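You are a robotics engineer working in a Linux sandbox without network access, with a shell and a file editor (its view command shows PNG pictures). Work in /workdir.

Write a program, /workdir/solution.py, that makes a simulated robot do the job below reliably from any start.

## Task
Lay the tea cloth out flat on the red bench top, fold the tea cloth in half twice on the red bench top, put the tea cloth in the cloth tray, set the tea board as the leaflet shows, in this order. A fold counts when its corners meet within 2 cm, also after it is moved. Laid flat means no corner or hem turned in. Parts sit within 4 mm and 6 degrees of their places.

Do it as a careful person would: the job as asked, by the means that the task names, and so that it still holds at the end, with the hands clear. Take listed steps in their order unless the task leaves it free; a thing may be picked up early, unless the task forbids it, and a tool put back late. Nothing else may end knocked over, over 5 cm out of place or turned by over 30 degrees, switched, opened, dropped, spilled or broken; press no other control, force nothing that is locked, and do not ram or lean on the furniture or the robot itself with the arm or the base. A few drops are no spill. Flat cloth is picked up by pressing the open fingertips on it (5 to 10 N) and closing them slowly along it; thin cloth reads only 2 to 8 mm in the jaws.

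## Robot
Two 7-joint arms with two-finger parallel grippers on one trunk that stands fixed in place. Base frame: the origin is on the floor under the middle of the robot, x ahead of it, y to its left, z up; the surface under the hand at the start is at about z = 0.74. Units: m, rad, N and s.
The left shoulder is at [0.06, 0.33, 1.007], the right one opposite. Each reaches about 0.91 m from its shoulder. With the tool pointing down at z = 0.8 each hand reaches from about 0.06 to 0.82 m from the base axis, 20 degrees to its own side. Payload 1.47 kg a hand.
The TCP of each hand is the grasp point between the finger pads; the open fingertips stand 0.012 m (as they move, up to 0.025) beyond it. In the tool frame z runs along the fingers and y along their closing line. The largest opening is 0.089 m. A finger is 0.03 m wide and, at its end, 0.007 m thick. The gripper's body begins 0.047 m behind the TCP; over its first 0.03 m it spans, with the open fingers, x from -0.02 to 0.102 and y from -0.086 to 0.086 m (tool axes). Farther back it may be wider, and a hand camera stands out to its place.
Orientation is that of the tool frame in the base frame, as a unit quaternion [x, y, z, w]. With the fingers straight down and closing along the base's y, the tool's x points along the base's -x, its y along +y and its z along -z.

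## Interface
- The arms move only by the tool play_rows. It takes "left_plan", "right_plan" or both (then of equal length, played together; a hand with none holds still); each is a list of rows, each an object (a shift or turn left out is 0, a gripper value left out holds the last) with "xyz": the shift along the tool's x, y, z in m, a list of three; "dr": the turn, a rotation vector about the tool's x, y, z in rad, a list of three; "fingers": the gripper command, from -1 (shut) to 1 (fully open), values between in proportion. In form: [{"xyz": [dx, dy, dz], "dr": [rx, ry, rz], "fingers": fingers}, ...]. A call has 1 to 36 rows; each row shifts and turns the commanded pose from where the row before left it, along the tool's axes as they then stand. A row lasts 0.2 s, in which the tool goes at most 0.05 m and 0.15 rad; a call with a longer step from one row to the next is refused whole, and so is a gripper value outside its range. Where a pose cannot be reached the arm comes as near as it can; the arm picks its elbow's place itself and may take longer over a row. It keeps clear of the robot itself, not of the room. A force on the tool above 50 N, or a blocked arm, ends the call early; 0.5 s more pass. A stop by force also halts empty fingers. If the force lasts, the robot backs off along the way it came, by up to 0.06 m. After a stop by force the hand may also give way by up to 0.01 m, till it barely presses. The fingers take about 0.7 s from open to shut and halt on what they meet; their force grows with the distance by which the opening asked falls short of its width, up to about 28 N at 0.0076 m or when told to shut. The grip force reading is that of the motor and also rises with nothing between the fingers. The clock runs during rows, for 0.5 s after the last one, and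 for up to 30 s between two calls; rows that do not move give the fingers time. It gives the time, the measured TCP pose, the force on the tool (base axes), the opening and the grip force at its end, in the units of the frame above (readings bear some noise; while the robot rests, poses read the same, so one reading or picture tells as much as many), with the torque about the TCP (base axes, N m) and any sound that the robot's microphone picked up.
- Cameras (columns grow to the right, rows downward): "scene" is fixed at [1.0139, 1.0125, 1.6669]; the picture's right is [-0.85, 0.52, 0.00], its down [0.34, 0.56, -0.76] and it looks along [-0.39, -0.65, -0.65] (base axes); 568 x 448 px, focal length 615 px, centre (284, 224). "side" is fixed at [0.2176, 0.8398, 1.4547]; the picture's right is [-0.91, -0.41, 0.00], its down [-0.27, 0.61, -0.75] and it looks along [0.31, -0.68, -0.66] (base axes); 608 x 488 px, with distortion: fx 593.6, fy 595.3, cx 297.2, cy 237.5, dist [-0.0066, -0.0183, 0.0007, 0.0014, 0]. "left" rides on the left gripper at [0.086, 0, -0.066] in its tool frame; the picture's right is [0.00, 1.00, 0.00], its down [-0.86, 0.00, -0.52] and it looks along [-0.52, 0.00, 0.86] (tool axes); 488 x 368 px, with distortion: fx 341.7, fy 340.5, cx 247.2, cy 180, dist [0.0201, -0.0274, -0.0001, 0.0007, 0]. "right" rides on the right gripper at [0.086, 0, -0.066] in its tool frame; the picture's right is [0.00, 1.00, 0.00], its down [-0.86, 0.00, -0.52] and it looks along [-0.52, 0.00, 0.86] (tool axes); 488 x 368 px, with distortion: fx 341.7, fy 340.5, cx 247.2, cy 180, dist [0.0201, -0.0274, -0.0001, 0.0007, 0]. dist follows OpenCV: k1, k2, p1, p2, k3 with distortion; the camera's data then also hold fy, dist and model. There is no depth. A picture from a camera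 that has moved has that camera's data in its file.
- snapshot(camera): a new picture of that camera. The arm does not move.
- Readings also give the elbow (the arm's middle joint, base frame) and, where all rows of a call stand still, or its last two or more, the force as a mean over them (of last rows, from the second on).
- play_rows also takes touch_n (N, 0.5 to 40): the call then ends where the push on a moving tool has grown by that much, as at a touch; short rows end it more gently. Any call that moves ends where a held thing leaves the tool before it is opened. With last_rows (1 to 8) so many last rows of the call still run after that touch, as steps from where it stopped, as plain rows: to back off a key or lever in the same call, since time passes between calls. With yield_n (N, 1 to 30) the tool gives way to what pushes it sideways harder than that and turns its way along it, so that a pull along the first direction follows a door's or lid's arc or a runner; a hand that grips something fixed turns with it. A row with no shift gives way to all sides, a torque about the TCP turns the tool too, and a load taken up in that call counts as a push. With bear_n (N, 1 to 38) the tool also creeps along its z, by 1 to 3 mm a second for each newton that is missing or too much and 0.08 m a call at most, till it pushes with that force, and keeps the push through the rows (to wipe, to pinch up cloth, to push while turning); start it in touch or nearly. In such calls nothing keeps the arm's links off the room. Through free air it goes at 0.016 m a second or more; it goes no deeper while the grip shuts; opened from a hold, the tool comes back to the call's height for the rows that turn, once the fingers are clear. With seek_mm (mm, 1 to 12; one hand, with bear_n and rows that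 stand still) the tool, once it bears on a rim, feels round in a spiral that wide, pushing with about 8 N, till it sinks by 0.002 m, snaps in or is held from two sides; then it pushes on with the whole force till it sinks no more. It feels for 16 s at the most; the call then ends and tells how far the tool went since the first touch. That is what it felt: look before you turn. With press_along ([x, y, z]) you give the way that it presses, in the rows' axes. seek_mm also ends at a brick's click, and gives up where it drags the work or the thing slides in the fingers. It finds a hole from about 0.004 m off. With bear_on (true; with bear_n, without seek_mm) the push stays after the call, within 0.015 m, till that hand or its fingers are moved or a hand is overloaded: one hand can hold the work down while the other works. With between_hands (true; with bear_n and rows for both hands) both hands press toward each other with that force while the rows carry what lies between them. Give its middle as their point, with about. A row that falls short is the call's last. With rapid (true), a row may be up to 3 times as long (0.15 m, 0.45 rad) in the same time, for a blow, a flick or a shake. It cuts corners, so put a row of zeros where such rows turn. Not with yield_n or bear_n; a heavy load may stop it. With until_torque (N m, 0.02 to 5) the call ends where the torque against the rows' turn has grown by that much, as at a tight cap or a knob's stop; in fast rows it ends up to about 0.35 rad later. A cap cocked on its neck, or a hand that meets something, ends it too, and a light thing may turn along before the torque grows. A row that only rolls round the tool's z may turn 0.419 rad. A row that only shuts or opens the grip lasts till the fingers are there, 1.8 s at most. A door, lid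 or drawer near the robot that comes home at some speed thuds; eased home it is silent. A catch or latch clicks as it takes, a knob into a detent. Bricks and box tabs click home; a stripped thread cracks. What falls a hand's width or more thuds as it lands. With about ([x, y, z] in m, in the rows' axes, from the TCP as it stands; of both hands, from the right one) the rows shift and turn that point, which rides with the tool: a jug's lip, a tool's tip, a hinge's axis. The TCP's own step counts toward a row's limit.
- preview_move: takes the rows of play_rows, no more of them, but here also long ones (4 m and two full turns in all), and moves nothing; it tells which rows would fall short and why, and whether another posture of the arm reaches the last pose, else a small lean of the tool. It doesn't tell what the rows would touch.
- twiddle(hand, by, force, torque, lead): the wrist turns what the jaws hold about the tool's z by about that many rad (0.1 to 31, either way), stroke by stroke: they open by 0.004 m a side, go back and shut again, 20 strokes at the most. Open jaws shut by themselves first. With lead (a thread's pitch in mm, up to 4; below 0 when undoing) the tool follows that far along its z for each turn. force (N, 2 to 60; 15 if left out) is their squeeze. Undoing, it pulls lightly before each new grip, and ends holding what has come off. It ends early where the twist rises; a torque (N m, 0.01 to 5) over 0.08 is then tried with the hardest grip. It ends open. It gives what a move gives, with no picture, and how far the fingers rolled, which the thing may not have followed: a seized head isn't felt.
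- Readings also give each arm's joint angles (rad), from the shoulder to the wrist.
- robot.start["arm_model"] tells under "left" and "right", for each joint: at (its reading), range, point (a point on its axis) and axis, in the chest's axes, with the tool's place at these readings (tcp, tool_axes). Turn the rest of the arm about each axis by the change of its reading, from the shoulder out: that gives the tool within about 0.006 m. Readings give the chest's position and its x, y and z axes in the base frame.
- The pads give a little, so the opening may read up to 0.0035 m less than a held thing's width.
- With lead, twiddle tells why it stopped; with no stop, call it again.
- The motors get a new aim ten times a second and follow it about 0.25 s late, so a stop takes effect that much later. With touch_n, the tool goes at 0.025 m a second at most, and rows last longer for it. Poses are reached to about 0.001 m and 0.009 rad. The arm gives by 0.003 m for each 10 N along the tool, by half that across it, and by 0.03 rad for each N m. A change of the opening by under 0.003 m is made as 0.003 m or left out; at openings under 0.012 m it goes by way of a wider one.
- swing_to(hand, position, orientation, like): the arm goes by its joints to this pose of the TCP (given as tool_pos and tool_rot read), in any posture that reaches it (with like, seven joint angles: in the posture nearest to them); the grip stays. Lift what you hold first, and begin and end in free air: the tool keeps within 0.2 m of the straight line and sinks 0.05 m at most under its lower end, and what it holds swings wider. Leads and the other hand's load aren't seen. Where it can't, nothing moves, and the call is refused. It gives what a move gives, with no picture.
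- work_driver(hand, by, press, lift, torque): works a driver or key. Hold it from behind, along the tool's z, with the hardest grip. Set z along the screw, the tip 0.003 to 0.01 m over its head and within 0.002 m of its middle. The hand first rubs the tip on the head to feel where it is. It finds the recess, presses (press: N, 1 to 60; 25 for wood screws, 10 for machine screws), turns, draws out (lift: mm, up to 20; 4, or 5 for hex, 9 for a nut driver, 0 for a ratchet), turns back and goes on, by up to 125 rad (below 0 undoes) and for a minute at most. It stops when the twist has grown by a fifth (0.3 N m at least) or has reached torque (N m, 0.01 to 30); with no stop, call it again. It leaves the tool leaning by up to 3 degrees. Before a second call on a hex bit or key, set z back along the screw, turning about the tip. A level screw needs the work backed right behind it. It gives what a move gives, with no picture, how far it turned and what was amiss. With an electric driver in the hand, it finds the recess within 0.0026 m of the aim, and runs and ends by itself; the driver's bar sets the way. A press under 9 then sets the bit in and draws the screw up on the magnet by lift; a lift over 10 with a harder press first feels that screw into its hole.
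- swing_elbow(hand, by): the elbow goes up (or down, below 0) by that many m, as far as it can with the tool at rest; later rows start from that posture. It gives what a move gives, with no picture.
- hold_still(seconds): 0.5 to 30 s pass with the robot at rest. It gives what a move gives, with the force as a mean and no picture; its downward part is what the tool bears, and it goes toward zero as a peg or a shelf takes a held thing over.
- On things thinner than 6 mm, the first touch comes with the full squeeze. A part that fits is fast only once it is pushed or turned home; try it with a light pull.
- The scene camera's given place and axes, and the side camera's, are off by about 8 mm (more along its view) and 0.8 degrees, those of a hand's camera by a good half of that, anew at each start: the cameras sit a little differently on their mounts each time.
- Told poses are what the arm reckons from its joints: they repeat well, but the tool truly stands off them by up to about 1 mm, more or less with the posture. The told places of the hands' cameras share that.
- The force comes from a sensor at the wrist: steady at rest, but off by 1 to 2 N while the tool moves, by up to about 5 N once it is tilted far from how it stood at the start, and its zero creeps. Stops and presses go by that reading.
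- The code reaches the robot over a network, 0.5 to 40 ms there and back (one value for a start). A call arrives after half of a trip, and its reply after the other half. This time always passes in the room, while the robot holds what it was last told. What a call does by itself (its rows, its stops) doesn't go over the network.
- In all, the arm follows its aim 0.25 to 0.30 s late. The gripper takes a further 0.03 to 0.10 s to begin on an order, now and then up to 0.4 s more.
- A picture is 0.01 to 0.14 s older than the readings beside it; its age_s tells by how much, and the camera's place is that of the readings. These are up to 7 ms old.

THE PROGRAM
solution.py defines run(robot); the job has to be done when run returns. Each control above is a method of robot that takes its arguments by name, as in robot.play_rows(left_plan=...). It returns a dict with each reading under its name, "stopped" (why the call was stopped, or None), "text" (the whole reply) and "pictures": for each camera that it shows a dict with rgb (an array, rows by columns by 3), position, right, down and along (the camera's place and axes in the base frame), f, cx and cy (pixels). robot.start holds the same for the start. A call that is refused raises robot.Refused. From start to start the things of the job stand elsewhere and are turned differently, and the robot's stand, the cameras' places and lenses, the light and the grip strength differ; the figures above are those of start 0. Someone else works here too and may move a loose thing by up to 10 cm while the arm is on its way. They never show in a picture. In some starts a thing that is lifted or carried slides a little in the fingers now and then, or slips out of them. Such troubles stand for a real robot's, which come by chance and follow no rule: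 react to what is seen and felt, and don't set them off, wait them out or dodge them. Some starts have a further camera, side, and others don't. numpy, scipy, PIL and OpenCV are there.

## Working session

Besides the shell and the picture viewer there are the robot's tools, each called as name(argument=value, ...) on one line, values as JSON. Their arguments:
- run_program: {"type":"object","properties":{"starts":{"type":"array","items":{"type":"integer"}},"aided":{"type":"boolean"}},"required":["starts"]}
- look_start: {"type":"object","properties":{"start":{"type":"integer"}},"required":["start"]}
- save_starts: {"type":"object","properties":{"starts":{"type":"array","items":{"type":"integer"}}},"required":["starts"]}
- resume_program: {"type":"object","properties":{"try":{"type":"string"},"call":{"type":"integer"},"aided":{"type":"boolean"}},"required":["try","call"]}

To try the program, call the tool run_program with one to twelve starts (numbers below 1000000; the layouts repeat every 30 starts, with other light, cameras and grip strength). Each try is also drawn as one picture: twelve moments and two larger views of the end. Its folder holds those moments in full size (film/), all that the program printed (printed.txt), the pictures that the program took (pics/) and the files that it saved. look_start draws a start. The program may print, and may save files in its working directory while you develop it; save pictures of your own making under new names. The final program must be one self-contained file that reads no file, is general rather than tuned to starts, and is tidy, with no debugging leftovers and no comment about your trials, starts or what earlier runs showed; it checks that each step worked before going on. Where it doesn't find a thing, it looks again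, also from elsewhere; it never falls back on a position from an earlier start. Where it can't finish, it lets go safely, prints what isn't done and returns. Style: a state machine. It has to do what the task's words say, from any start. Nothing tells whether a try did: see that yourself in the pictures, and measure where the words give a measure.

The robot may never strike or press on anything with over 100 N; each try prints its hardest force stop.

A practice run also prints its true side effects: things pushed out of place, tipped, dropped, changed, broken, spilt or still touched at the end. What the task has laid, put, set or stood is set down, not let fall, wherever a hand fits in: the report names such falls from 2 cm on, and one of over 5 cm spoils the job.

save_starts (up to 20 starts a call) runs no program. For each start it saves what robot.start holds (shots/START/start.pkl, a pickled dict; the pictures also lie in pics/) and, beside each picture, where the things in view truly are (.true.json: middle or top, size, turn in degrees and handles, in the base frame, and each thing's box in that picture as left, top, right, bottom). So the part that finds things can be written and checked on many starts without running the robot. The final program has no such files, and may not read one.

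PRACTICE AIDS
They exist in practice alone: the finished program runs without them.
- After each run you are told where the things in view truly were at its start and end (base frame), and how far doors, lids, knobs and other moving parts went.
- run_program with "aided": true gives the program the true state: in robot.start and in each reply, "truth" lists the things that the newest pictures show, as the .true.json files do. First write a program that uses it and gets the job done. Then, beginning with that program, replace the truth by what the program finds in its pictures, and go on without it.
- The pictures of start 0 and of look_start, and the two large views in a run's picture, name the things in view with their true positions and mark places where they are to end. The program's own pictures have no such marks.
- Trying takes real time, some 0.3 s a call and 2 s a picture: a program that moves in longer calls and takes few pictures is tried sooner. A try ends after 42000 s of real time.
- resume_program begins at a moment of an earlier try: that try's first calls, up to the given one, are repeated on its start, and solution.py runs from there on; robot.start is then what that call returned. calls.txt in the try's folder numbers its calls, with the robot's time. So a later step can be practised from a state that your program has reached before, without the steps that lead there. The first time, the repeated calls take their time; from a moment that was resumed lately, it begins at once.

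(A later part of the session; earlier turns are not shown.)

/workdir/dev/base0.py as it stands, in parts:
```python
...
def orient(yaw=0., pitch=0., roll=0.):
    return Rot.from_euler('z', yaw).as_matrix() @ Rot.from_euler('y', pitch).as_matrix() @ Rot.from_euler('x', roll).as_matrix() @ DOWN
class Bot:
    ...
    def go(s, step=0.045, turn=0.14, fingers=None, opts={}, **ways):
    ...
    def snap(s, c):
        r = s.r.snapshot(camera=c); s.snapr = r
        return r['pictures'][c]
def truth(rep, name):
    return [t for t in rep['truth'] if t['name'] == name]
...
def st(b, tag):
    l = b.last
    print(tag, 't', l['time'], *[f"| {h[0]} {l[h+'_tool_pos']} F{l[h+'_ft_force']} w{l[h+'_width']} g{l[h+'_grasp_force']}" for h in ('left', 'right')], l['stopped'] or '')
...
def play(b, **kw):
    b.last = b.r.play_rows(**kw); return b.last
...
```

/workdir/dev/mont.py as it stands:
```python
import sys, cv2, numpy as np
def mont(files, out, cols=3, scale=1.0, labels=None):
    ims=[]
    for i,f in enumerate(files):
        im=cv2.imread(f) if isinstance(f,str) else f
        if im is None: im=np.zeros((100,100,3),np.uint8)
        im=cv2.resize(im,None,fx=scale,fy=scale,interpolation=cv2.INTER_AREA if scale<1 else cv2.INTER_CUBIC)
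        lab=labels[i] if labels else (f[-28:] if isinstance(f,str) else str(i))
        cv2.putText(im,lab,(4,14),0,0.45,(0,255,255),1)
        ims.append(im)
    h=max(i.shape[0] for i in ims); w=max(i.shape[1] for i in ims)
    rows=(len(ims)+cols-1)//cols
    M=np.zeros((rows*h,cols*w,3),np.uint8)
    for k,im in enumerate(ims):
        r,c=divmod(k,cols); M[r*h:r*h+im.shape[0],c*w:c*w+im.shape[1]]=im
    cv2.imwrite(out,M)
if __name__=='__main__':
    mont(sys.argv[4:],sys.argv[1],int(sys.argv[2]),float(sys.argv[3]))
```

View /workdir/view/a.png

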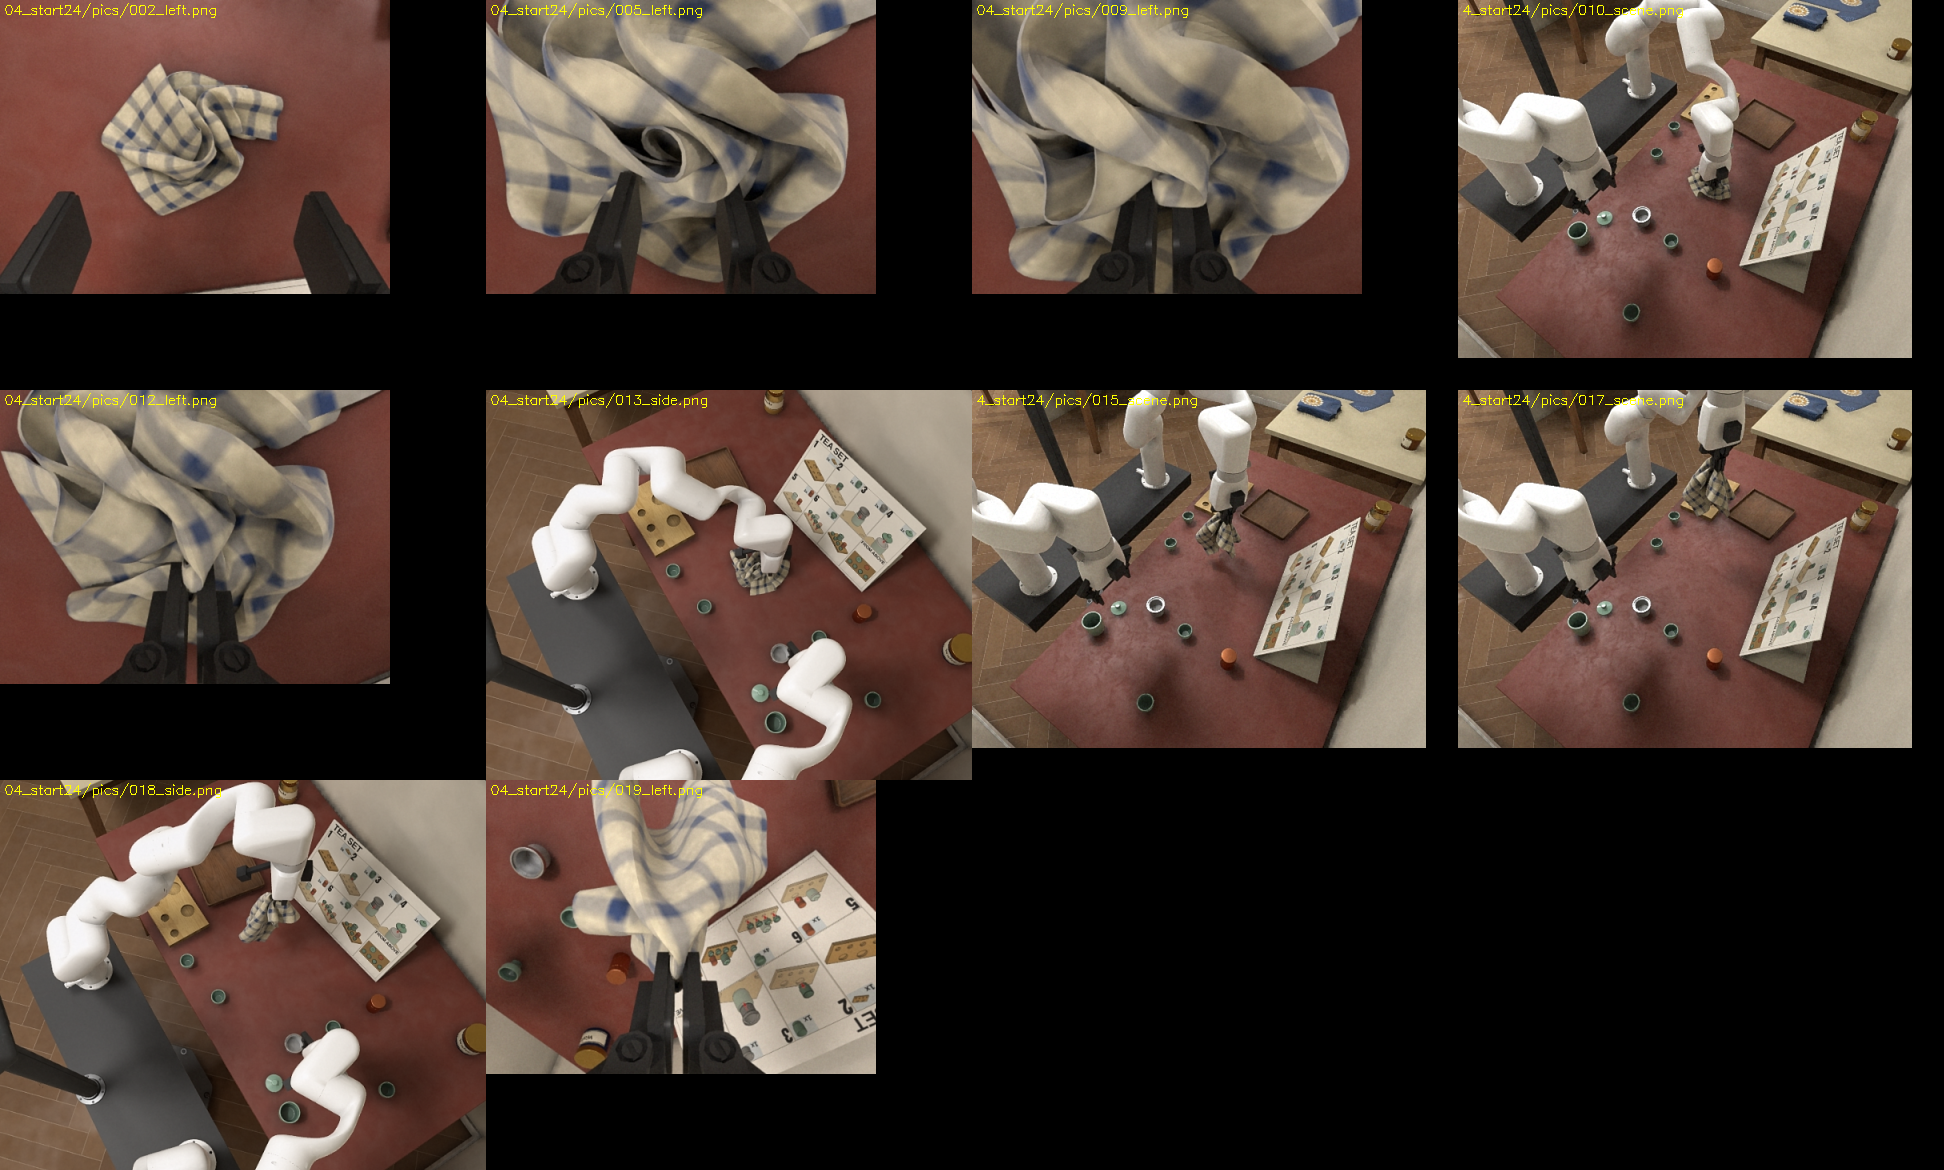

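```bash
cd /workdir; cat >> dev/base0.py <<'E'
CAM = np.array([0.086, 0, -0.066])
def look_pose(cam, yaw, pitch=0.545):
    R = orient(yaw, pitch)
    return np.array(cam) - R @ CAM, R
def roll(b, **a):
    n = int(np.ceil(max(abs(v) for v in a.values()) / 0.4))
    return play(b, **{h + '_plan': [{'dr': [0, 0, -v / n]}] * n for h, v in a.items()})
def js(b):
    print('   joints', b.last['left_joint angles'], b.last['right_joint angles'])
E
cat > dev/e3.py <<'E'
def run(robot):
    b = Bot(robot)
    t = truth(robot.start, 'tea cloth')[0]
    c = np.array(t['centre'])
    roll(b, left=np.pi, right=-np.pi); js(b)
    P = np.pi
    b.go(left=look_pose([0.52, 0.58, 1.22], P), right=look_pose([0.52, 0.0, 1.22], P)); st(b, 'a'); js(b)
    b.snap('left'); b.snap('right')
    b.go(left=look_pose([0.52, 0.25, 1.22], P), right=look_pose([0.52, -0.36, 1.22], P)); st(b, 'b'); js(b)
    b.snap('left'); b.snap('right')
    b.go(left=look_pose([c[0] + 0.03, c[1], 0.98], P), right=look_pose([0.45, -0.45, 1.15], P)); st(b, 'c'); js(b)
    b.snap('left'); b.snap('right')
    pickle.dump([t for t in robot.start['truth']], open('truth.pkl', 'wb'))
E
cat dev/base0.py dev/e3.py > solution.py
```

```text
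(no output)
```

run_program(starts=[1,2,4,5], aided=true)

```text
start 1: the program ran to its end; ended at 5 s after 10 calls; force stops 0; side effects: none; picture: runs/005_start1/film.png
truly, at the start (base frame, m): tea cloth middle [0.559, 0.227, 0.76], its own corners [[0.513, 0.313, 0.742], [0.502, 0.216, 0.742], [0.499, 0.16, 0.741], [0.644, 0.213, 0.741]], 24% lying open; red bench top top [0.675, 0.28, 0.74], turned -90.0 degrees; tray top [0.628, 0.624, 0.745], turned -96.0 degrees; tea board middle [0.4, 0.598, 0.751], turned -91.0 degrees; brewing pot middle [0.352, 0.044, 0.771], turned -131.0 degrees; leaf caddy middle [0.545, 0.119, 0.772], turned 142.0 degrees; tasting cup middle [0.385, 0.386, 0.759], turned 25.0 degrees; tasting cup middle [0.429, -0.111, 0.759], turned -3.0 degrees; tasting cup middle [0.518, -0.26, 0.759], turned 180.0 degrees; tasting cup middle [0.628, -0.046, 0.759], turned -149.0 degrees; tea strainer middle [0.575, 0.03, 0.762], turned 90.0 degrees; pot lid middle [0.382, 0.156, 0.755], turned -10.0 degrees; cloth tray middle [0.628, 0.624, 0.749], turned -96.0 degrees
truly, at the end (base frame, m): tea cloth middle [0.559, 0.227, 0.76], its own corners [[0.513, 0.313, 0.742], [0.502, 0.216, 0.742], [0.499, 0.16, 0.741], [0.644, 0.213, 0.741]], 24% lying open; red bench top top [0.675, 0.28, 0.74], turned -90.0 degrees; tray top [0.628, 0.624, 0.745], turned -96.0 degrees; tea board middle [0.4, 0.598, 0.751], turned -91.0 degrees; brewing pot middle [0.352, 0.044, 0.771], turned -131.0 degrees; leaf caddy middle [0.545, 0.119, 0.772], turned 142.0 degrees; tasting cup middle [0.385, 0.386, 0.759], turned 25.0 degrees; tasting cup middle [0.429, -0.111, 0.759], turned -3.0 degrees; tasting cup middle [0.518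, -0.26, 0.759], turned 180.0 degrees; tasting cup middle [0.628, -0.046, 0.759], turned -149.0 degrees; tea strainer middle [0.575, 0.03, 0.762], turned 90.0 degrees; pot lid middle [0.382, 0.156, 0.755], turned -10.0 degrees; cloth tray middle [0.628, 0.624, 0.749], turned -96.0 degrees
   joints [-2.784, -1.689, 0.424, 1.848, 1.25, 2.695, 3.063] [0.63, 0.342, 0.042, 1.532, -0.012, 1.269, -0.503]
a t 3.0 | l [0.4089, 0.4514, 1.0934] F[-0.2, 0.1, -0.1] w0.0889 g0.2 | r [0.5085, 0.0219, 1.0007] F[0.2, 0.1, 0.4] w0.0889 g0.0 
   joints [-2.784, -1.688, 0.424, 1.848, 1.248, 2.695, 3.063] [0.639, 0.288, 0.033, 1.59, -0.012, 1.222, -0.41]
b t 3.8 | l [0.4087, 0.4517, 1.0934] F[-0.2, 0.0, -0.2] w0.0889 g0.0 | r [0.5056, -0.0094, 1.0106] F[-0.2, 0.5, 0.3] w0.0889 g0.1 
   joints [-2.784, -1.688, 0.424, 1.848, 1.248, 2.695, 3.063] [0.616, 0.171, 0.012, 1.73, -0.012, 1.15, -0.365]
c t 4.7 | l [0.4088, 0.4515, 1.0934] F[0.0, 0.2, -0.1] w0.0889 g0.2 | r [0.4975, -0.0464, 1.0141] F[0.5, 0.4, 0.4] w0.0889 g0.1 
   joints [-2.784, -1.688, 0.424, 1.848, 1.248, 2.695, 3.063] [0.592, 0.045, -0.009, 1.887, -0.023, 1.077, -0.323]

start 2: the program ran to its end; ended at 6 s after 10 calls; force stops 0; side effects: none; picture: runs/005_start2/film.png
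truly, at the start (base frame, m): tea cloth middle [0.424, 0.334, 0.759], its own corners [[0.407, 0.413, 0.743], [0.387, 0.328, 0.741], [0.393, 0.232, 0.741], [0.518, 0.34, 0.741]], 22% lying open; red bench top top [0.575, 0.28, 0.74], turned -90.0 degrees; tray top [0.554, 0.641, 0.745], turned -116.0 degrees; tea board middle [0.299, 0.61, 0.751], turned -94.0 degrees; brewing pot middle [0.317, 0.136, 0.771], turned -165.0 degrees; leaf caddy middle [0.346, -0.098, 0.772], turned -159.0 degrees; tasting cup middle [0.232, 0.026, 0.759], turned -165.0 degrees; tasting cup middle [0.417, 0.095, 0.759], turned 100.0 degrees; tasting cup middle [0.251, -0.13, 0.759], turned 33.0 degrees; tasting cup middle [0.302, 0.021, 0.759], turned -10.0 degrees; tea strainer middle [0.578, -0.057, 0.762], turned 58.0 degrees; pot lid middle [0.278, 0.4, 0.755], turned -163.0 degrees; cloth tray middle [0.554, 0.641, 0.749], turned -116.0 degrees
truly, at the end (base frame, m): tea cloth middle [0.424, 0.334, 0.759], its own corners [[0.407, 0.413, 0.743], [0.387, 0.328, 0.741], [0.393, 0.232, 0.741], [0.518, 0.34, 0.741]], 22% lying open; red bench top top [0.575, 0.28, 0.74], turned -90.0 degrees; tray top [0.554, 0.641, 0.745], turned -116.0 degrees; tea board middle [0.299, 0.61, 0.751], turned -94.0 degrees; brewing pot middle [0.317, 0.136, 0.771], turned -165.0 degrees; leaf caddy middle [0.346, -0.098, 0.772], turned -159.0 degrees; tasting cup middle [0.232, 0.026, 0.759], turned -165.0 degrees; tasting cup middle [0.417, 0.095, 0.759], turned 100.0 degrees; tasting cup middle [0.251, -0.13, 0.759], turned 33.0 degrees; tasting cup middle [0.302, 0.021, 0.759], turned -10.0 degrees; tea strainer middle [0.578, -0.057, 0.762], turned 58.0 degrees; pot lid middle [0.278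, 0.4, 0.755], turned -163.0 degrees; cloth tray middle [0.554, 0.641, 0.749], turned -116.0 degrees
   joints [-3.04, -1.805, 0.426, 1.932, 1.339, 2.714, 3.06] [0.773, 0.04, 0.061, 1.644, -0.005, 1.454, -0.344]
a t 4.6 | l [0.3777, 0.5374, 1.0574] F[0.0, -0.2, 0.1] w0.0888 g0.0 | r [0.3989, 0.0295, 1.0919] F[-0.3, -0.1, 0.1] w0.0888 g0.1 
   joints [-3.042, -1.806, 0.428, 1.934, 1.34, 2.71, 3.06] [0.768, 0.014, 0.056, 1.677, -0.016, 1.4, -0.248]
b t 5.6 | l [0.3776, 0.5368, 1.0578] F[-0.4, 0.1, -0.5] w0.0888 g0.0 | r [0.4062, -0.007, 1.0937] F[0.1, -0.2, 0.4] w0.0888 g0.0 
   joints [-3.04, -1.806, 0.428, 1.934, 1.339, 2.712, 3.06] [0.733, -0.098, 0.03, 1.81, -0.026, 1.332, -0.209]
c t 6.3 | l [0.3773, 0.5373, 1.0579] F[-0.3, -0.3, -0.1] w0.0888 g0.1 | r [0.4067, -0.0469, 1.0903] F[-0.3, -0.2, 0.2] w0.0888 g0.0 
   joints [-3.042, -1.805, 0.429, 1.934, 1.339, 2.71, 3.06] [0.696, -0.218, 0.003, 1.955, -0.033, 1.267, -0.182]

start 4: the program ran to its end; ended at 12 s after 10 calls; force stops 0; side effects: none; picture: runs/005_start4/film.png
truly, at the start (base frame, m): tea cloth middle [0.512, -0.081, 0.756], its own corners [[0.51, 0.021, 0.741], [0.454, -0.047, 0.744], [0.437, -0.14, 0.741], [0.605, -0.126, 0.741]], 27% lying open; red bench top top [0.625, -0.07, 0.74], turned -90.0 degrees; tray top [0.699, 0.259, 0.745], turned -92.0 degrees; tea board middle [0.334, 0.207, 0.751], turned 79.0 degrees; brewing pot middle [0.441, -0.252, 0.771], turned -2.0 degrees; leaf caddy middle [0.265, -0.307, 0.772], turned -83.0 degrees; tasting cup middle [0.608, -0.369, 0.759], turned 133.0 degrees; tasting cup middle [0.276, -0.528, 0.759], turned 102.0 degrees; tasting cup middle [0.648, -0.234, 0.759], turned 61.0 degrees; tasting cup middle [0.465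, -0.417, 0.759], turned -126.0 degrees; tea strainer middle [0.348, -0.268, 0.762], turned -31.0 degrees; pot lid middle [0.578, -0.532, 0.755], turned 126.0 degrees
truly, at the end (base frame, m): tea cloth middle [0.512, -0.081, 0.756], its own corners [[0.51, 0.021, 0.741], [0.454, -0.047, 0.744], [0.437, -0.14, 0.741], [0.605, -0.126, 0.741]], 27% lying open; red bench top top [0.625, -0.07, 0.74], turned -90.0 degrees; tray top [0.699, 0.259, 0.745], turned -92.0 degrees; tea board middle [0.334, 0.207, 0.751], turned 79.0 degrees; brewing pot middle [0.441, -0.252, 0.771], turned -2.0 degrees; leaf caddy middle [0.265, -0.307, 0.772], turned -83.0 degrees; tasting cup middle [0.608, -0.369, 0.759], turned 133.0 degrees; tasting cup middle [0.276, -0.528, 0.759], turned 102.0 degrees; tasting cup middle [0.648, -0.234, 0.759], turned 61.0 degrees; tasting cup middle [0.465, -0.417, 0.759], turned -126.0 degrees; tea strainer middle [0.348, -0.268, 0.762], turned -31.0 degrees; pot lid middle [0.578, -0.532, 0.755], turned 126.0 degrees; leaflet middle [0.866, -0.175, 0.873], turned -81.0 degrees; cloth tray middle [0.699, 0.259, 0.749], turned -92.0 degrees
   joints [0.37, -0.201, 0.279, 1.888, 0.054, 1.447, 0.646] [0.618, -0.333, -0.485, 2.244, -0.162, 1.201, 0.223]
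a t 5.9 | l [0.4853, 0.5787, 1.1172] F[0.1, 0.6, 1.1] w0.0887 g0.1 | r [0.4782, 0.0008, 1.1185] F[0.0, 0.2, 0.4] w0.0887 g0.1 
   joints [0.206, -0.405, -0.721, 2.096, 0.014, 0.881, -0.55] [0.78, -0.117, 0.028, 1.901, -0.454, 1.012, 0.979]
b t 9.0 | l [0.48, 0.252, 1.1196] F[0.0, 0.5, 1.2] w0.0887 g0.3 | r [0.4812, -0.3609, 1.1195] F[0.0, 0.1, 0.0] w0.0887 g0.1 
   joints [0.185, -0.572, 0.037, 2.334, -0.12, 0.85, 0.274] [0.618, -0.717, -0.525, 2.335, -0.496, 0.93, 0.3]
c t 12.3 | l [0.5023, -0.0798, 0.8783] F[-0.2, 0.6, 1.1] w0.0887 g0.1 | r [0.4106, -0.4488, 1.0486] F[0.1, 0.1, -0.2] w0.0887 g0.1 
   joints [0.305, 0.424, 0.592, 1.941, -1.054, 0.726, 1.595] [0.424, -1.009, -0.672, 2.613, -0.627, 0.901, 0.124]

start 5: the program ran to its end; ended at 5 s after 10 calls; force stops 0; side effects: none; picture: runs/005_start5/film.png
truly, at the start (base frame, m): tea cloth middle [0.573, 0.291, 0.756], its own corners [[0.555, 0.385, 0.747], [0.529, 0.293, 0.741], [0.51, 0.202, 0.741], [0.673, 0.295, 0.741]], 30% lying open; red bench top top [0.675, 0.28, 0.74], turned -90.0 degrees; tray top [0.64, 0.519, 0.745], turned -81.0 degrees; tea board middle [0.405, 0.591, 0.751], turned -94.0 degrees; brewing pot middle [0.52, 0.038, 0.771], turned -34.0 degrees; leaf caddy middle [0.507, -0.207, 0.772], turned -29.0 degrees; tasting cup middle [0.378, 0.143, 0.759], turned 106.0 degrees; tasting cup middle [0.688, 0.05, 0.759], turned -54.0 degrees; tasting cup middle [0.392, -0.092, 0.759], turned -167.0 degrees; tasting cup middle [0.519, -0.049, 0.759], turned -100.0 degrees; tea strainer middle [0.646, -0.054, 0.762], turned -55.0 degrees; pot lid middle [0.642, 0.194, 0.755], turned -4.0 degrees; cloth tray middle [0.64, 0.519, 0.749], turned -81.0 degrees
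truly, at the end (base frame, m): tea cloth middle [0.573, 0.291, 0.756], its own corners [[0.555, 0.385, 0.747], [0.529, 0.293, 0.741], [0.51, 0.202, 0.741], [0.673, 0.295, 0.741]], 30% lying open; red bench top top [0.675, 0.28, 0.74], turned -90.0 degrees; tray top [0.64, 0.519, 0.745], turned -81.0 degrees; tea board middle [0.405, 0.591, 0.751], turned -94.0 degrees; brewing pot middle [0.52, 0.038, 0.771], turned -34.0 degrees; leaf caddy middle [0.507, -0.207, 0.772], turned -29.0 degrees; tasting cup middle [0.378, 0.143, 0.759], turned 106.0 degrees; tasting cup middle [0.688, 0.05, 0.759], turned -54.0 degrees; tasting cup middle [0.392, -0.092, 0.759], turned -167.0 degrees; tasting cup middle [0.519, -0.049, 0.759], turned -100.0 degrees; tea strainer middle [0.646, -0.054, 0.762], turned -55.0 degrees; pot lid middle [0.642, 0.194, 0.755], turned -4.0 degrees; cloth tray middle [0.64, 0.519, 0.749], turned -81.0 degrees
   joints [-2.978, -1.684, 0.431, 1.829, 1.278, 2.695, 3.06] [0.684, 0.192, 0.03, 1.449, -0.007, 1.499, -0.459]
a t 3.1 | l [0.3863, 0.5181, 1.0934] F[-0.1, -0.3, 0.1] w0.0889 g0.1 | r [0.4638, 0.0144, 1.0934] F[0.1, 0.5, 0.1] w0.0889 g0.0 
   joints [-2.978, -1.682, 0.431, 1.829, 1.276, 2.695, 3.06] [0.688, 0.143, 0.024, 1.518, -0.012, 1.428, -0.363]
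b t 4.1 | l [0.3858, 0.5173, 1.0935] F[-0.3, -0.3, 0.3] w0.0889 g0.1 | r [0.466, -0.0199, 1.0961] F[-0.1, -0.4, 0.2] w0.0889 g0.0 
   joints [-2.991, -1.689, 0.417, 1.829, 1.281, 2.71, 3.06] [0.661, 0.028, -0.002, 1.665, -0.016, 1.347, -0.319]
c t 5.2 | l [0.386, 0.5172, 1.0935] F[0.0, -0.5, 0.3] w0.0889 g0.1 | r [0.4607, -0.0595, 1.092] F[0.1, 0.2, 0.1] w0.0889 g0.0 
   joints [-2.991, -1.688, 0.417, 1.829, 1.281, 2.71, 3.06] [0.63, -0.101, -0.024, 1.833, -0.028, 1.267, -0.276]
```

```bash
cd /workdir; ls -ld --time-style=full-iso runs/*; python3 dev/mont.py view/a.png 6 0.66 $(for d in $(ls -d runs/* | tail -4); do ls $d/pics/*.png | grep -v /000_; done)
```

```text
drwxr-xr-x 4 agent agent 4096 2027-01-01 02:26:25.118103355 +0000 runs/003_start0
drwxr-xr-x 4 agent agent 4096 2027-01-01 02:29:58.814113571 +0000 runs/004_start24
drwxr-xr-x 4 agent agent 4096 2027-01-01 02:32:16.530120154 +0000 runs/005_start1
drwxr-xr-x 4 agent agent 4096 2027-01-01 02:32:18.374120242 +0000 runs/005_start2
drwxr-xr-x 4 agent agent 4096 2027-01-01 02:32:19.846120313 +0000 runs/005_start4
drwxr-xr-x 4 agent agent 4096 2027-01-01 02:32:16.222120140 +0000 runs/005_start5
```

View /workdir/view/a.png

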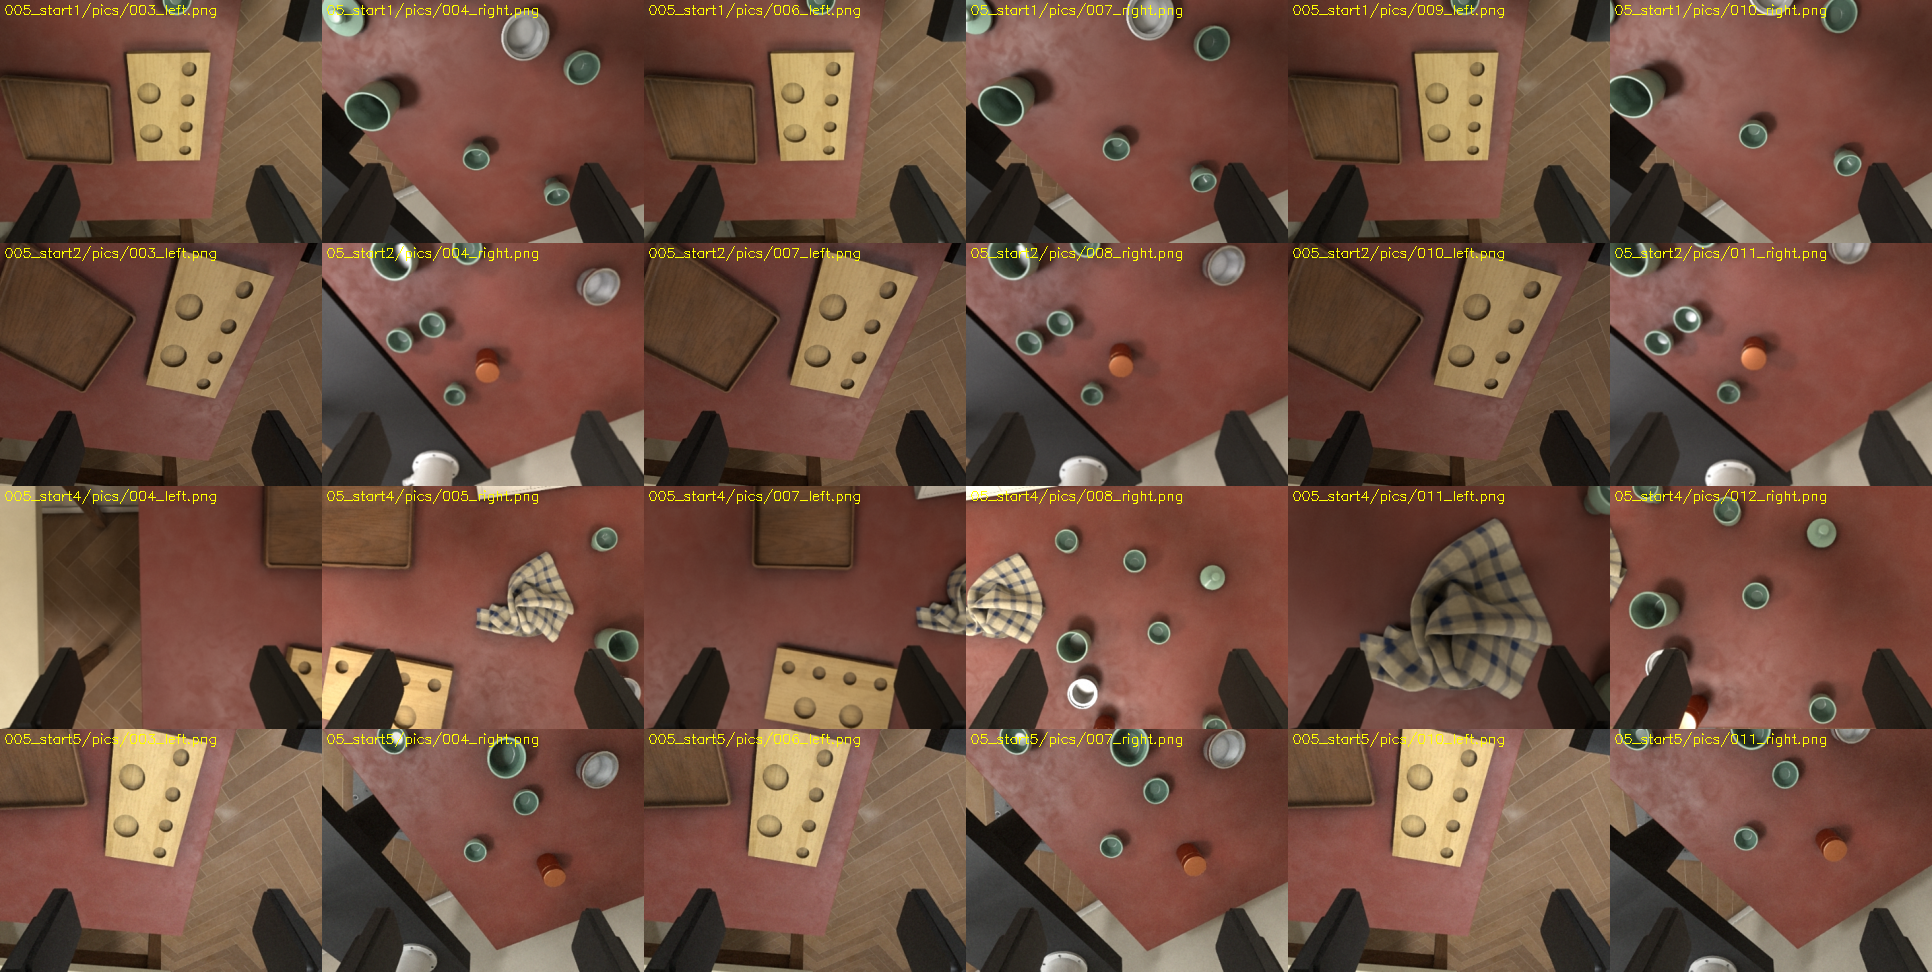

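```bash
cd /workdir; python3 - <<'E'
import pickle,numpy as np
np.set_printoptions(precision=2,suppress=True,linewidth=200)
for s in range(30):
    d=pickle.load(open(f'shots/{s}/start.pkl','rb'))
    print(s,np.array(d['left_joint angles']),np.array(d['right_joint angles']),np.array(d['left_tool_rot']),np.array(d['left_elbow']),d['arm_model']['left']['point'][0][:2], d['chest position'][2])
E
```

```text
0 [ 1.49 -0.56 -1.09  2.11 -0.5   1.35 -2.54] [ 1.45 -0.48 -0.85  2.06 -0.36  1.42 -2.43] [0. 1. 0. 0.] [0.1  0.47 1.27] [0.06, 0.33] 1.007
1 [-0.63 -0.38  0.24  2.04  0.09  1.47  2.72] [ 0.43  0.35  0.28  1.53 -0.1   1.27 -2.41] [0. 1. 0. 0.] [0.02 0.28 1.3 ] [0.06, 0.33] 1.0069
2 [-1.1  -0.38  0.43  2.12  0.16  1.37  2.41] [ 0.75  0.04  0.08  1.64 -0.01  1.46 -2.31] [0. 1. 0. 0.] [0.05 0.26 1.3 ] [0.06, 0.33] 1.007
3 [-0.73 -0.55  0.23  2.38  0.12  1.3   2.58] [ 0.59  0.19  0.14  1.64 -0.03  1.31 -2.4 ] [-0.  1.  0.  0.] [-0.01  0.25  1.28] [0.06, 0.33] 1.007
4 [ 0.65 -0.19  0.03  1.89  0.01  1.45 -2.46] [ 1.24 -0.58 -0.96  2.22 -0.49  1.31 -2.64] [ 0.  1. -0.  0.] [0.06 0.33 1.3 ] [0.06, 0.33] 1.007
5 [-0.79 -0.35  0.22  2.02  0.07  1.46  2.54] [ 0.57  0.19  0.16  1.45 -0.03  1.5  -2.41] [0. 1. 0. 0.] [0.03 0.28 1.3 ] [0.06, 0.33] 1.0072
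6 [-0.82 -0.35  0.33  2.    0.11  1.46  2.62] [ 0.75  0.03  0.08  1.68 -0.    1.44 -2.31] [0. 1. 0. 0.] [0.04 0.28 1.3 ] [0.06, 0.33] 1.0071
7 [-0.81 -0.52  0.36  2.13  0.17  1.51  2.63] [ 0.77  0.05  0.07  1.62 -0.01  1.47 -2.3 ] [0. 1. 0. 0.] [0.   0.24 1.29] [0.06, 0.33] 1.007
8 [ 0.68 -0.28 -0.26  2.18 -0.07  1.23 -2.68] [ 1.45 -0.32 -0.89  2.08 -0.26  1.27 -2.47] [-0.  1.  0. -0.] [0.04 0.36 1.3 ] [0.06, 0.33] 1.0071
9 [ 1.25 -0.43 -0.83  2.1  -0.32  1.35 -2.6 ] [ 0.96 -0.17 -0.44  2.02 -0.08  1.28 -2.6 ] [-0.  1.  0.  0.] [0.07 0.43 1.29] [0.06, 0.33] 1.007
10 [ 1.35 -0.61 -0.79  2.16 -0.43  1.45 -2.43] [ 0.51 -0.01  0.07  1.89  0.    1.26 -2.56] [0. 1. 0. 0.] [0.07 0.47 1.27] [0.06, 0.33] 1.0069
11 [-0.52 -0.47  0.27  2.17  0.12  1.42  2.84] [ 0.76  0.07  0.09  1.6  -0.01  1.47 -2.29] [0. 1. 0. 0.] [-0.01  0.28  1.29] [0.06, 0.33] 1.0072
12 [-0.9  -0.41  0.23  2.07  0.09  1.48  2.44] [ 0.47  0.28  0.25  1.61 -0.07  1.26 -2.41] [0. 1. 0. 0.] [0.03 0.27 1.3 ] [0.06, 0.33] 1.007
13 [-1.23 -0.22  0.89  2.04  0.18  1.24  2.73] [ 0.49  0.12  0.19  1.6  -0.02  1.43 -2.46] [-0.  1.  0.  0.] [0.09 0.29 1.3 ] [0.06, 0.33] 1.0071
14 [ 0.64 -0.42 -0.27  2.13 -0.11  1.42 -2.74] [ 1.04 -0.44 -0.38  2.09 -0.16  1.46 -2.43] [0. 1. 0. 0.] [0.01 0.39 1.29] [0.06, 0.33] 1.0071
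15 [-0.87 -0.34  0.46  1.98  0.15  1.47  2.69] [ 0.54  0.18  0.19  1.51 -0.03  1.46 -2.42] [0. 1. 0. 0.] [0.04 0.27 1.3 ] [0.06, 0.33] 1.007
16 [-1.19 -0.3   0.78  2.15  0.23  1.21  2.64] [ 0.62  0.23  0.13  1.58 -0.03  1.33 -2.38] [-0.  1.  0.  0.] [0.08 0.27 1.3 ] [0.06, 0.33] 1.0068
17 [ 2.13 -0.56 -1.71  1.78 -0.57  1.32 -2.59] [ 1.41 -0.52 -0.85  2.17 -0.39  1.34 -2.42] [-0.  1.  0.  0.] [0.19 0.44 1.25] [0.06, 0.33] 1.0071
18 [ 0.48 -0.11  0.03  1.92  0.01  1.33 -2.63] [-1.38  0.48  1.72  1.9  -0.49  1.35 -2.66] [ 0.  1.  0. -0.] [0.08 0.32 1.3 ] [0.06, 0.33] 1.0067
19 [-0.97 -0.49  0.3   2.3   0.14  1.32  2.4 ] [ 0.76  0.09  0.1   1.59 -0.01  1.46 -2.27] [-0.  1.  0. -0.] [0.02 0.25 1.29] [0.06, 0.33] 1.0071
20 [ 1.21 -0.86 -0.65  2.18 -0.48  1.69 -2.46] [ 0.43  0.11  0.25  1.75 -0.03  1.29 -2.46] [ 0.  1. -0. -0.] [0.02 0.52 1.23] [0.06, 0.33] 1.0068
21 [-0.65 -0.34  0.35  2.04  0.12  1.43  2.81] [ 0.53  0.2   0.2   1.75 -0.04  1.2  -2.4 ] [0. 1. 0. 0.] [0.03 0.28 1.3 ] [0.06, 0.33] 1.0068
22 [-1.03 -0.39  0.81  2.08  0.29  1.35  2.82] [ 0.65 -0.2   0.03  1.9   0.01  1.44 -2.47] [0. 1. 0. 0.] [0.05 0.24 1.29] [0.06, 0.33] 1.0068
23 [-0.71 -0.37  0.11  2.08  0.04  1.44  2.52] [ 0.56  0.21  0.18  1.66 -0.04  1.28 -2.39] [0. 1. 0. 0.] [0.02 0.29 1.3 ] [0.06, 0.33] 1.0069
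24 [ 1.33 -0.52 -0.94  2.18 -0.42  1.31 -2.56] [ 1.5  -0.38 -0.89  1.99 -0.3   1.41 -2.44] [ 0.  1. -0.  0.] [0.07 0.45 1.28] [0.06, 0.33] 1.0068
25 [ 0.66 -0.37 -0.26  2.09 -0.1   1.41 -2.72] [ 0.87 -0.31 -0.21  2.   -0.07  1.45 -2.47] [0. 1. 0. 0.] [0.02 0.38 1.3 ] [0.06, 0.33] 1.007
26 [ 0.7  -0.23 -0.24  2.08 -0.06  1.29 -2.66] [ 1.39 -0.6  -0.83  2.17 -0.43  1.41 -2.41] [0. 1. 0. 0.] [0.05 0.35 1.3 ] [0.06, 0.33] 1.007
27 [-0.83 -0.39  0.21  2.06  0.08  1.47  2.49] [ 0.77  0.35  0.06  1.5  -0.02  1.29 -2.31] [0. 1. 0. 0.] [0.02 0.27 1.3 ] [0.06, 0.33] 1.0068
28 [ 1.42 -0.73 -0.83  2.21 -0.52  1.49 -2.36] [ 0.14  0.12  0.39  1.67 -0.05  1.35 -2.6 ] [0. 1. 0. 0.] [0.07 0.5  1.25] [0.06, 0.33] 1.0071
29 [ 0.64 -0.16  0.06  1.85  0.01  1.45 -2.44] [-1.1  -0.33  0.65  2.01  0.2   1.4   2.63] [-0.  1. -0. -0.] [0.06 0.32 1.3 ] [0.06, 0.33] 1.0071
```

```bash
cd /workdir; cat > dev/base0.py <<'E'
import numpy as np, cv2, json, pickle, os, sys
from scipy.spatial.transform import Rotation as Rot
START = int(os.getcwd().split('start')[-1].split('_')[0]) if 'start' in os.getcwd() else 0
_log = open('log.txt', 'a')
def log(*a): print(*a, file=_log, flush=True)
np.set_printoptions(precision=4, suppress=True, linewidth=200)
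PI = np.pi
TZ = 0.74
DOWN = np.diag([-1., 1, -1])
CAM = np.array([0.086, 0, -0.066])
SH = {'left': np.array([0.06, 0.33, 1.007]), 'right': np.array([0.06, -0.33, 1.007])}
def wrap(a): return (a + PI) % (2 * PI) - PI
def unit(v): return np.asarray(v, float) / np.linalg.norm(v)
def dirn(a): return np.array([np.cos(a), np.sin(a)])
def ang(v): return float(np.arctan2(v[1], v[0]))
def az(h, p): return ang(np.asarray(p)[:2] - SH[h][:2])
def orient(yaw, lean=(0, 0)):
    return Rot.from_rotvec([lean[1], -lean[0], 0]).as_matrix() @ Rot.from_euler('z', yaw).as_matrix() @ DOWN
def split(R):
    z = R[:, 2]; s = np.hypot(z[0], z[1])
    lean = z[:2] / s * np.arctan2(s, -z[2]) if s > 1e-9 else np.zeros(2)
    M = Rot.from_rotvec([lean[1], -lean[0], 0]).as_matrix().T @ R @ DOWN
    return ang(M[:, 0]), lean
def unwrap(h, p, yaw):
    a = az(h, p) + PI
    return a + wrap(yaw - a)
def near_yaw(h, p, yaw):
    a = az(h, p) + PI
    return a + wrap(2 * (yaw - a)) / 2
def cmd(w): return float(np.clip(w / 0.0445 - 1, -1, 1))
def tip(w):
    y = 0.035465 - (0.089 - w) / 2
    return 0.012 + np.sqrt(0.055**2 - y * y) - 0.04204
def look_pose(target, dist, yaw, tilt=0.545):
    R = orient(yaw, -tilt * dirn(yaw))
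    along = R @ np.array([-0.518, 0, 0.855])
    return np.array(target) - along * dist - R @ CAM, R
class Bot:
    def __init__(s, robot):
        s.r = robot; s.last = robot.start
    def pose(s, h):
        return np.array(s.last[h + '_tool_pos']), Rot.from_quat(s.last[h + '_tool_rot']).as_matrix()
    def state(s, h, p, R):
        yaw, lean = split(R)
        return np.r_[p, unwrap(h, p, yaw), lean]
    def plans(s, ways, step, turn):
        S = {}
        for h, w in ways.items():
            p, R = s.pose(h); L = [s.state(h, p, R)]
            for q, Q in (w if isinstance(w, list) else [w]):
                R = R if Q is None else Q
                L.append(s.state(h, q, R))
            S[h] = np.array(L)
        n = 1
        for L in S.values():
            D = np.diff(L, axis=0)
            n = np.maximum(n, np.ceil(np.maximum(np.linalg.norm(D[:, :3], axis=1) / step, np.linalg.norm(D[:, 3:], axis=1) / turn) - 1e-6))
        out = {}
        for h, L in S.items():
            pts = np.vstack([L[:1]] + [np.linspace(L[i], L[i + 1], int(m) + 1)[1:] for i, m in enumerate(n)])
            Rs = [orient(q[3], q[4:]) for q in pts]
            out[h] = [{'xyz': (Rs[i].T @ (pts[i + 1, :3] - pts[i, :3])).tolist(), 'dr': Rot.from_matrix(Rs[i].T @ Rs[i + 1]).as_rotvec().tolist()} for i in range(len(pts) - 1)]
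        return out
    def go(s, step=0.045, turn=0.13, width=None, opts={}, **ways):
        plans = s.plans(ways, step, turn)
        if width is not None:
            for h in plans: plans[h][0]['fingers'] = cmd(width)
        n = len(next(iter(plans.values())))
        for i in range(0, n, 36):
            s.play(**{h + '_plan': p[i:i + 36] for h, p in plans.items()}, **opts)
            if s.last['stopped']: log('  stopped:', s.last['stopped']); break
        return s.last
    def play(s, **kw):
        s.last = s.r.play_rows(**kw); return s.last
    def snap(s, c):
        r = s.r.snapshot(camera=c); s.snapr = r
        pic = r['pictures'][c]
        return pic
    def home(s):
        for h in ('left', 'right'):
            p, R = s.pose(h)
            q = np.array([0.42, 0.42 if h == 'left' else -0.3, 1.08]); a = az(h, q)
            like = [a * (-1 if h == 'left' else 1), -0.3, 0, 2.0, 0, 1.4, 0]
            s.last = s.r.swing_to(hand=h, position=q.tolist(), orientation=Rot.from_matrix(orient(a + PI)).as_quat().tolist(), like=like)
def truth(rep, name):
    return [t for t in rep['truth'] if t['name'] == name]
def st(b, tag):
    l = b.last
    log(tag, 't', l['time'], *[f"| {h[0]} {l[h+'_tool_pos']} F{l[h+'_ft_force']} w{l[h+'_width']} g{l[h+'_grasp_force']}" for h in ('left', 'right')], (l['stopped'] or '')[:70])
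def js(b):
    log('   joints', b.last['left_joint angles'], b.last['right_joint angles'])
def cl(b, cam='scene'):
    b.snap(cam)
    t = truth(b.snapr, 'tea cloth')
    if t: log('   cloth', {k: v for k, v in t[0].items() if k not in ('name', 'box', 'corners')})
    return t[0] if t else None
E
cat > dev/e3.py <<'E'
def run(robot):
    b = Bot(robot)
    T = robot.start['truth']
    c = np.array(truth(robot.start, 'tea cloth')[0]['centre'])
    bd = np.array(truth(robot.start, 'tea board')[0]['centre'])
    parts = np.array([t['centre'] for t in T if t.get('size', [1])[0] < 0.1])
    shots = []
    def shot(*hs):
        for h in hs:
            p = b.snap(h); shots.append(dict(hand=h, pic=p, pose=b.pose(h), width=b.last[h + '_width']))
        st(b, 'shot'); js(b)
    b.home(); st(b, 'home'); js(b)
    pv = robot.preview_move(**{h + '_plan': p for h, p in b.plans({'right': ([0.265, -0.307, 0.77], orient(PI))}, 0.2, 1).items()}); log({k: v for k, v in pv.items() if k not in ('truth', 'pictures')})
    pv = robot.preview_move(**{h + '_plan': p for h, p in b.plans({'right': ([0.80, -0.32, 0.77], orient(PI))}, 0.2, 1).items()}); log({k: v for k, v in pv.items() if k not in ('truth', 'pictures')})
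    b.go(left=look_pose([0.52, 0.60, TZ], 0.48, PI), right=look_pose([0.52, -0.03, TZ], 0.48, PI)); shot('left', 'right')
    b.go(left=look_pose([0.52, 0.27, TZ], 0.48, PI), right=look_pose([0.52, -0.36, TZ], 0.48, PI)); shot('left', 'right')
    m = parts[np.argsort(parts[:, 1])[:4]].mean(0); m[1] = min(m[1], bd[1] - 0.6); m[2] = TZ
    for rel, tilt, d in ((1.5, 0.3, 0.27), (0, 0.545, 0.3), (-1.5, 0.3, 0.27)):
        b.go(left=look_pose(bd, d, az('left', bd) + PI + rel, tilt), right=look_pose(m, d + 0.06, az('right', m) + PI - rel, tilt)); shot('left', 'right')
    b.go(left=look_pose([c[0] - 0.02, c[1], TZ], 0.27, PI), right=look_pose([0.45, -0.45, TZ], 0.4, PI)); shot('left')
    pickle.dump(dict(truth=T, shots=shots), open('data.pkl', 'wb'))
E
cat dev/base0.py dev/e3.py > solution.py
```

```text
(no output)
```

run_program(starts=[7,18], aided=true)

```text
start 7: the program ran to its end; ended at 29 s after 21 calls; force stops 0; side effects: none; picture: runs/006_start7/film.png
truly, at the start (base frame, m): tea cloth middle [0.622, 0.405, 0.758], its own corners [[0.636, 0.487, 0.746], [0.574, 0.431, 0.743], [0.559, 0.336, 0.741], [0.704, 0.379, 0.741]], 22% lying open; red bench top top [0.725, 0.38, 0.74], turned -90.0 degrees; tray top [0.678, 0.738, 0.745], turned -79.0 degrees; tea board middle [0.45, 0.727, 0.751], turned -90.0 degrees; brewing pot middle [0.664, 0.238, 0.771], turned -24.0 degrees; leaf caddy middle [0.517, 0.163, 0.772], turned 164.0 degrees; tasting cup middle [0.624, 0.001, 0.759], turned 120.0 degrees; tasting cup middle [0.41, 0.315, 0.759], turned 118.0 degrees; tasting cup middle [0.536, 0.042, 0.759], turned 52.0 degrees; tasting cup middle [0.451, -0.056, 0.759], turned 16.0 degrees; tea strainer middle [0.667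, 0.098, 0.762], turned -138.0 degrees; pot lid middle [0.532, -0.077, 0.755], turned -9.0 degrees
truly, at the end (base frame, m): tea cloth middle [0.622, 0.405, 0.758], its own corners [[0.636, 0.487, 0.746], [0.574, 0.431, 0.743], [0.559, 0.336, 0.741], [0.704, 0.379, 0.741]], 22% lying open; red bench top top [0.725, 0.38, 0.74], turned -90.0 degrees; tray top [0.678, 0.738, 0.745], turned -79.0 degrees; tea board middle [0.45, 0.727, 0.751], turned -90.0 degrees; brewing pot middle [0.664, 0.238, 0.771], turned -24.0 degrees; leaf caddy middle [0.517, 0.163, 0.772], turned 164.0 degrees; tasting cup middle [0.624, 0.001, 0.759], turned 120.0 degrees; tasting cup middle [0.41, 0.315, 0.759], turned 118.0 degrees; tasting cup middle [0.536, 0.042, 0.759], turned 52.0 degrees; tasting cup middle [0.451, -0.056, 0.759], turned 16.0 degrees; tea strainer middle [0.667, 0.098, 0.762], turned -138.0 degrees; pot lid middle [0.532, -0.077, 0.755], turned -9.0 degrees; cloth tray middle [0.678, 0.738, 0.749], turned -79.0 degrees; leaflet middle [0.937, 0.241, 0.873], turned -106.0 degrees

start 18: the program ran to its end; ended at 29 s after 21 calls; force stops 0; side effects: none; picture: runs/006_start18/film.png
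truly, at the start (base frame, m): tea cloth middle [0.653, -0.095, 0.758], its own corners [[0.606, -0.007, 0.745], [0.605, -0.104, 0.741], [0.617, -0.183, 0.741], [0.734, -0.077, 0.741]], 24% lying open; red bench top top [0.775, -0.12, 0.74], turned -90.0 degrees; tray top [0.72, 0.224, 0.745], turned -90.0 degrees; tea board middle [0.502, 0.312, 0.751], turned -92.0 degrees; brewing pot middle [0.762, -0.308, 0.771], turned -55.0 degrees; leaf caddy middle [0.434, -0.11, 0.772], turned -61.0 degrees; tasting cup middle [0.676, -0.392, 0.759], turned -34.0 degrees; tasting cup middle [0.453, -0.191, 0.759], turned -135.0 degrees; tasting cup middle [0.584, -0.52, 0.759], turned -33.0 degrees; tasting cup middle [0.528, -0.336, 0.759], turned 133.0 degrees; tea strainer middle [0.451, -0.302, 0.762], turned -5.0 degrees; pot lid middle [0.66, -0.287, 0.755], turned 129.0 degrees; cloth tray middle [0.72, 0.224, 0.749], turned -90.0 degrees
truly, at the end (base frame, m): tea cloth middle [0.653, -0.095, 0.758], its own corners [[0.606, -0.007, 0.745], [0.605, -0.104, 0.741], [0.617, -0.183, 0.741], [0.734, -0.077, 0.741]], 24% lying open; red bench top top [0.775, -0.12, 0.74], turned -90.0 degrees; tray top [0.72, 0.224, 0.745], turned -90.0 degrees; tea board middle [0.502, 0.312, 0.751], turned -92.0 degrees; brewing pot middle [0.762, -0.308, 0.771], turned -55.0 degrees; leaf caddy middle [0.434, -0.11, 0.772], turned -61.0 degrees; tasting cup middle [0.676, -0.392, 0.759], turned -34.0 degrees; tasting cup middle [0.453, -0.191, 0.759], turned -135.0 degrees; tasting cup middle [0.584, -0.52, 0.759], turned -33.0 degrees; tasting cup middle [0.528, -0.336, 0.759], turned 133.0 degrees; tea strainer middle [0.451, -0.302, 0.762], turned -5.0 degrees; pot lid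 middle [0.66, -0.287, 0.755], turned 129.0 degrees; leaflet middle [0.964, -0.096, 0.873], turned -84.0 degrees; cloth tray middle [0.72, 0.224, 0.749], turned -90.0 degrees
```

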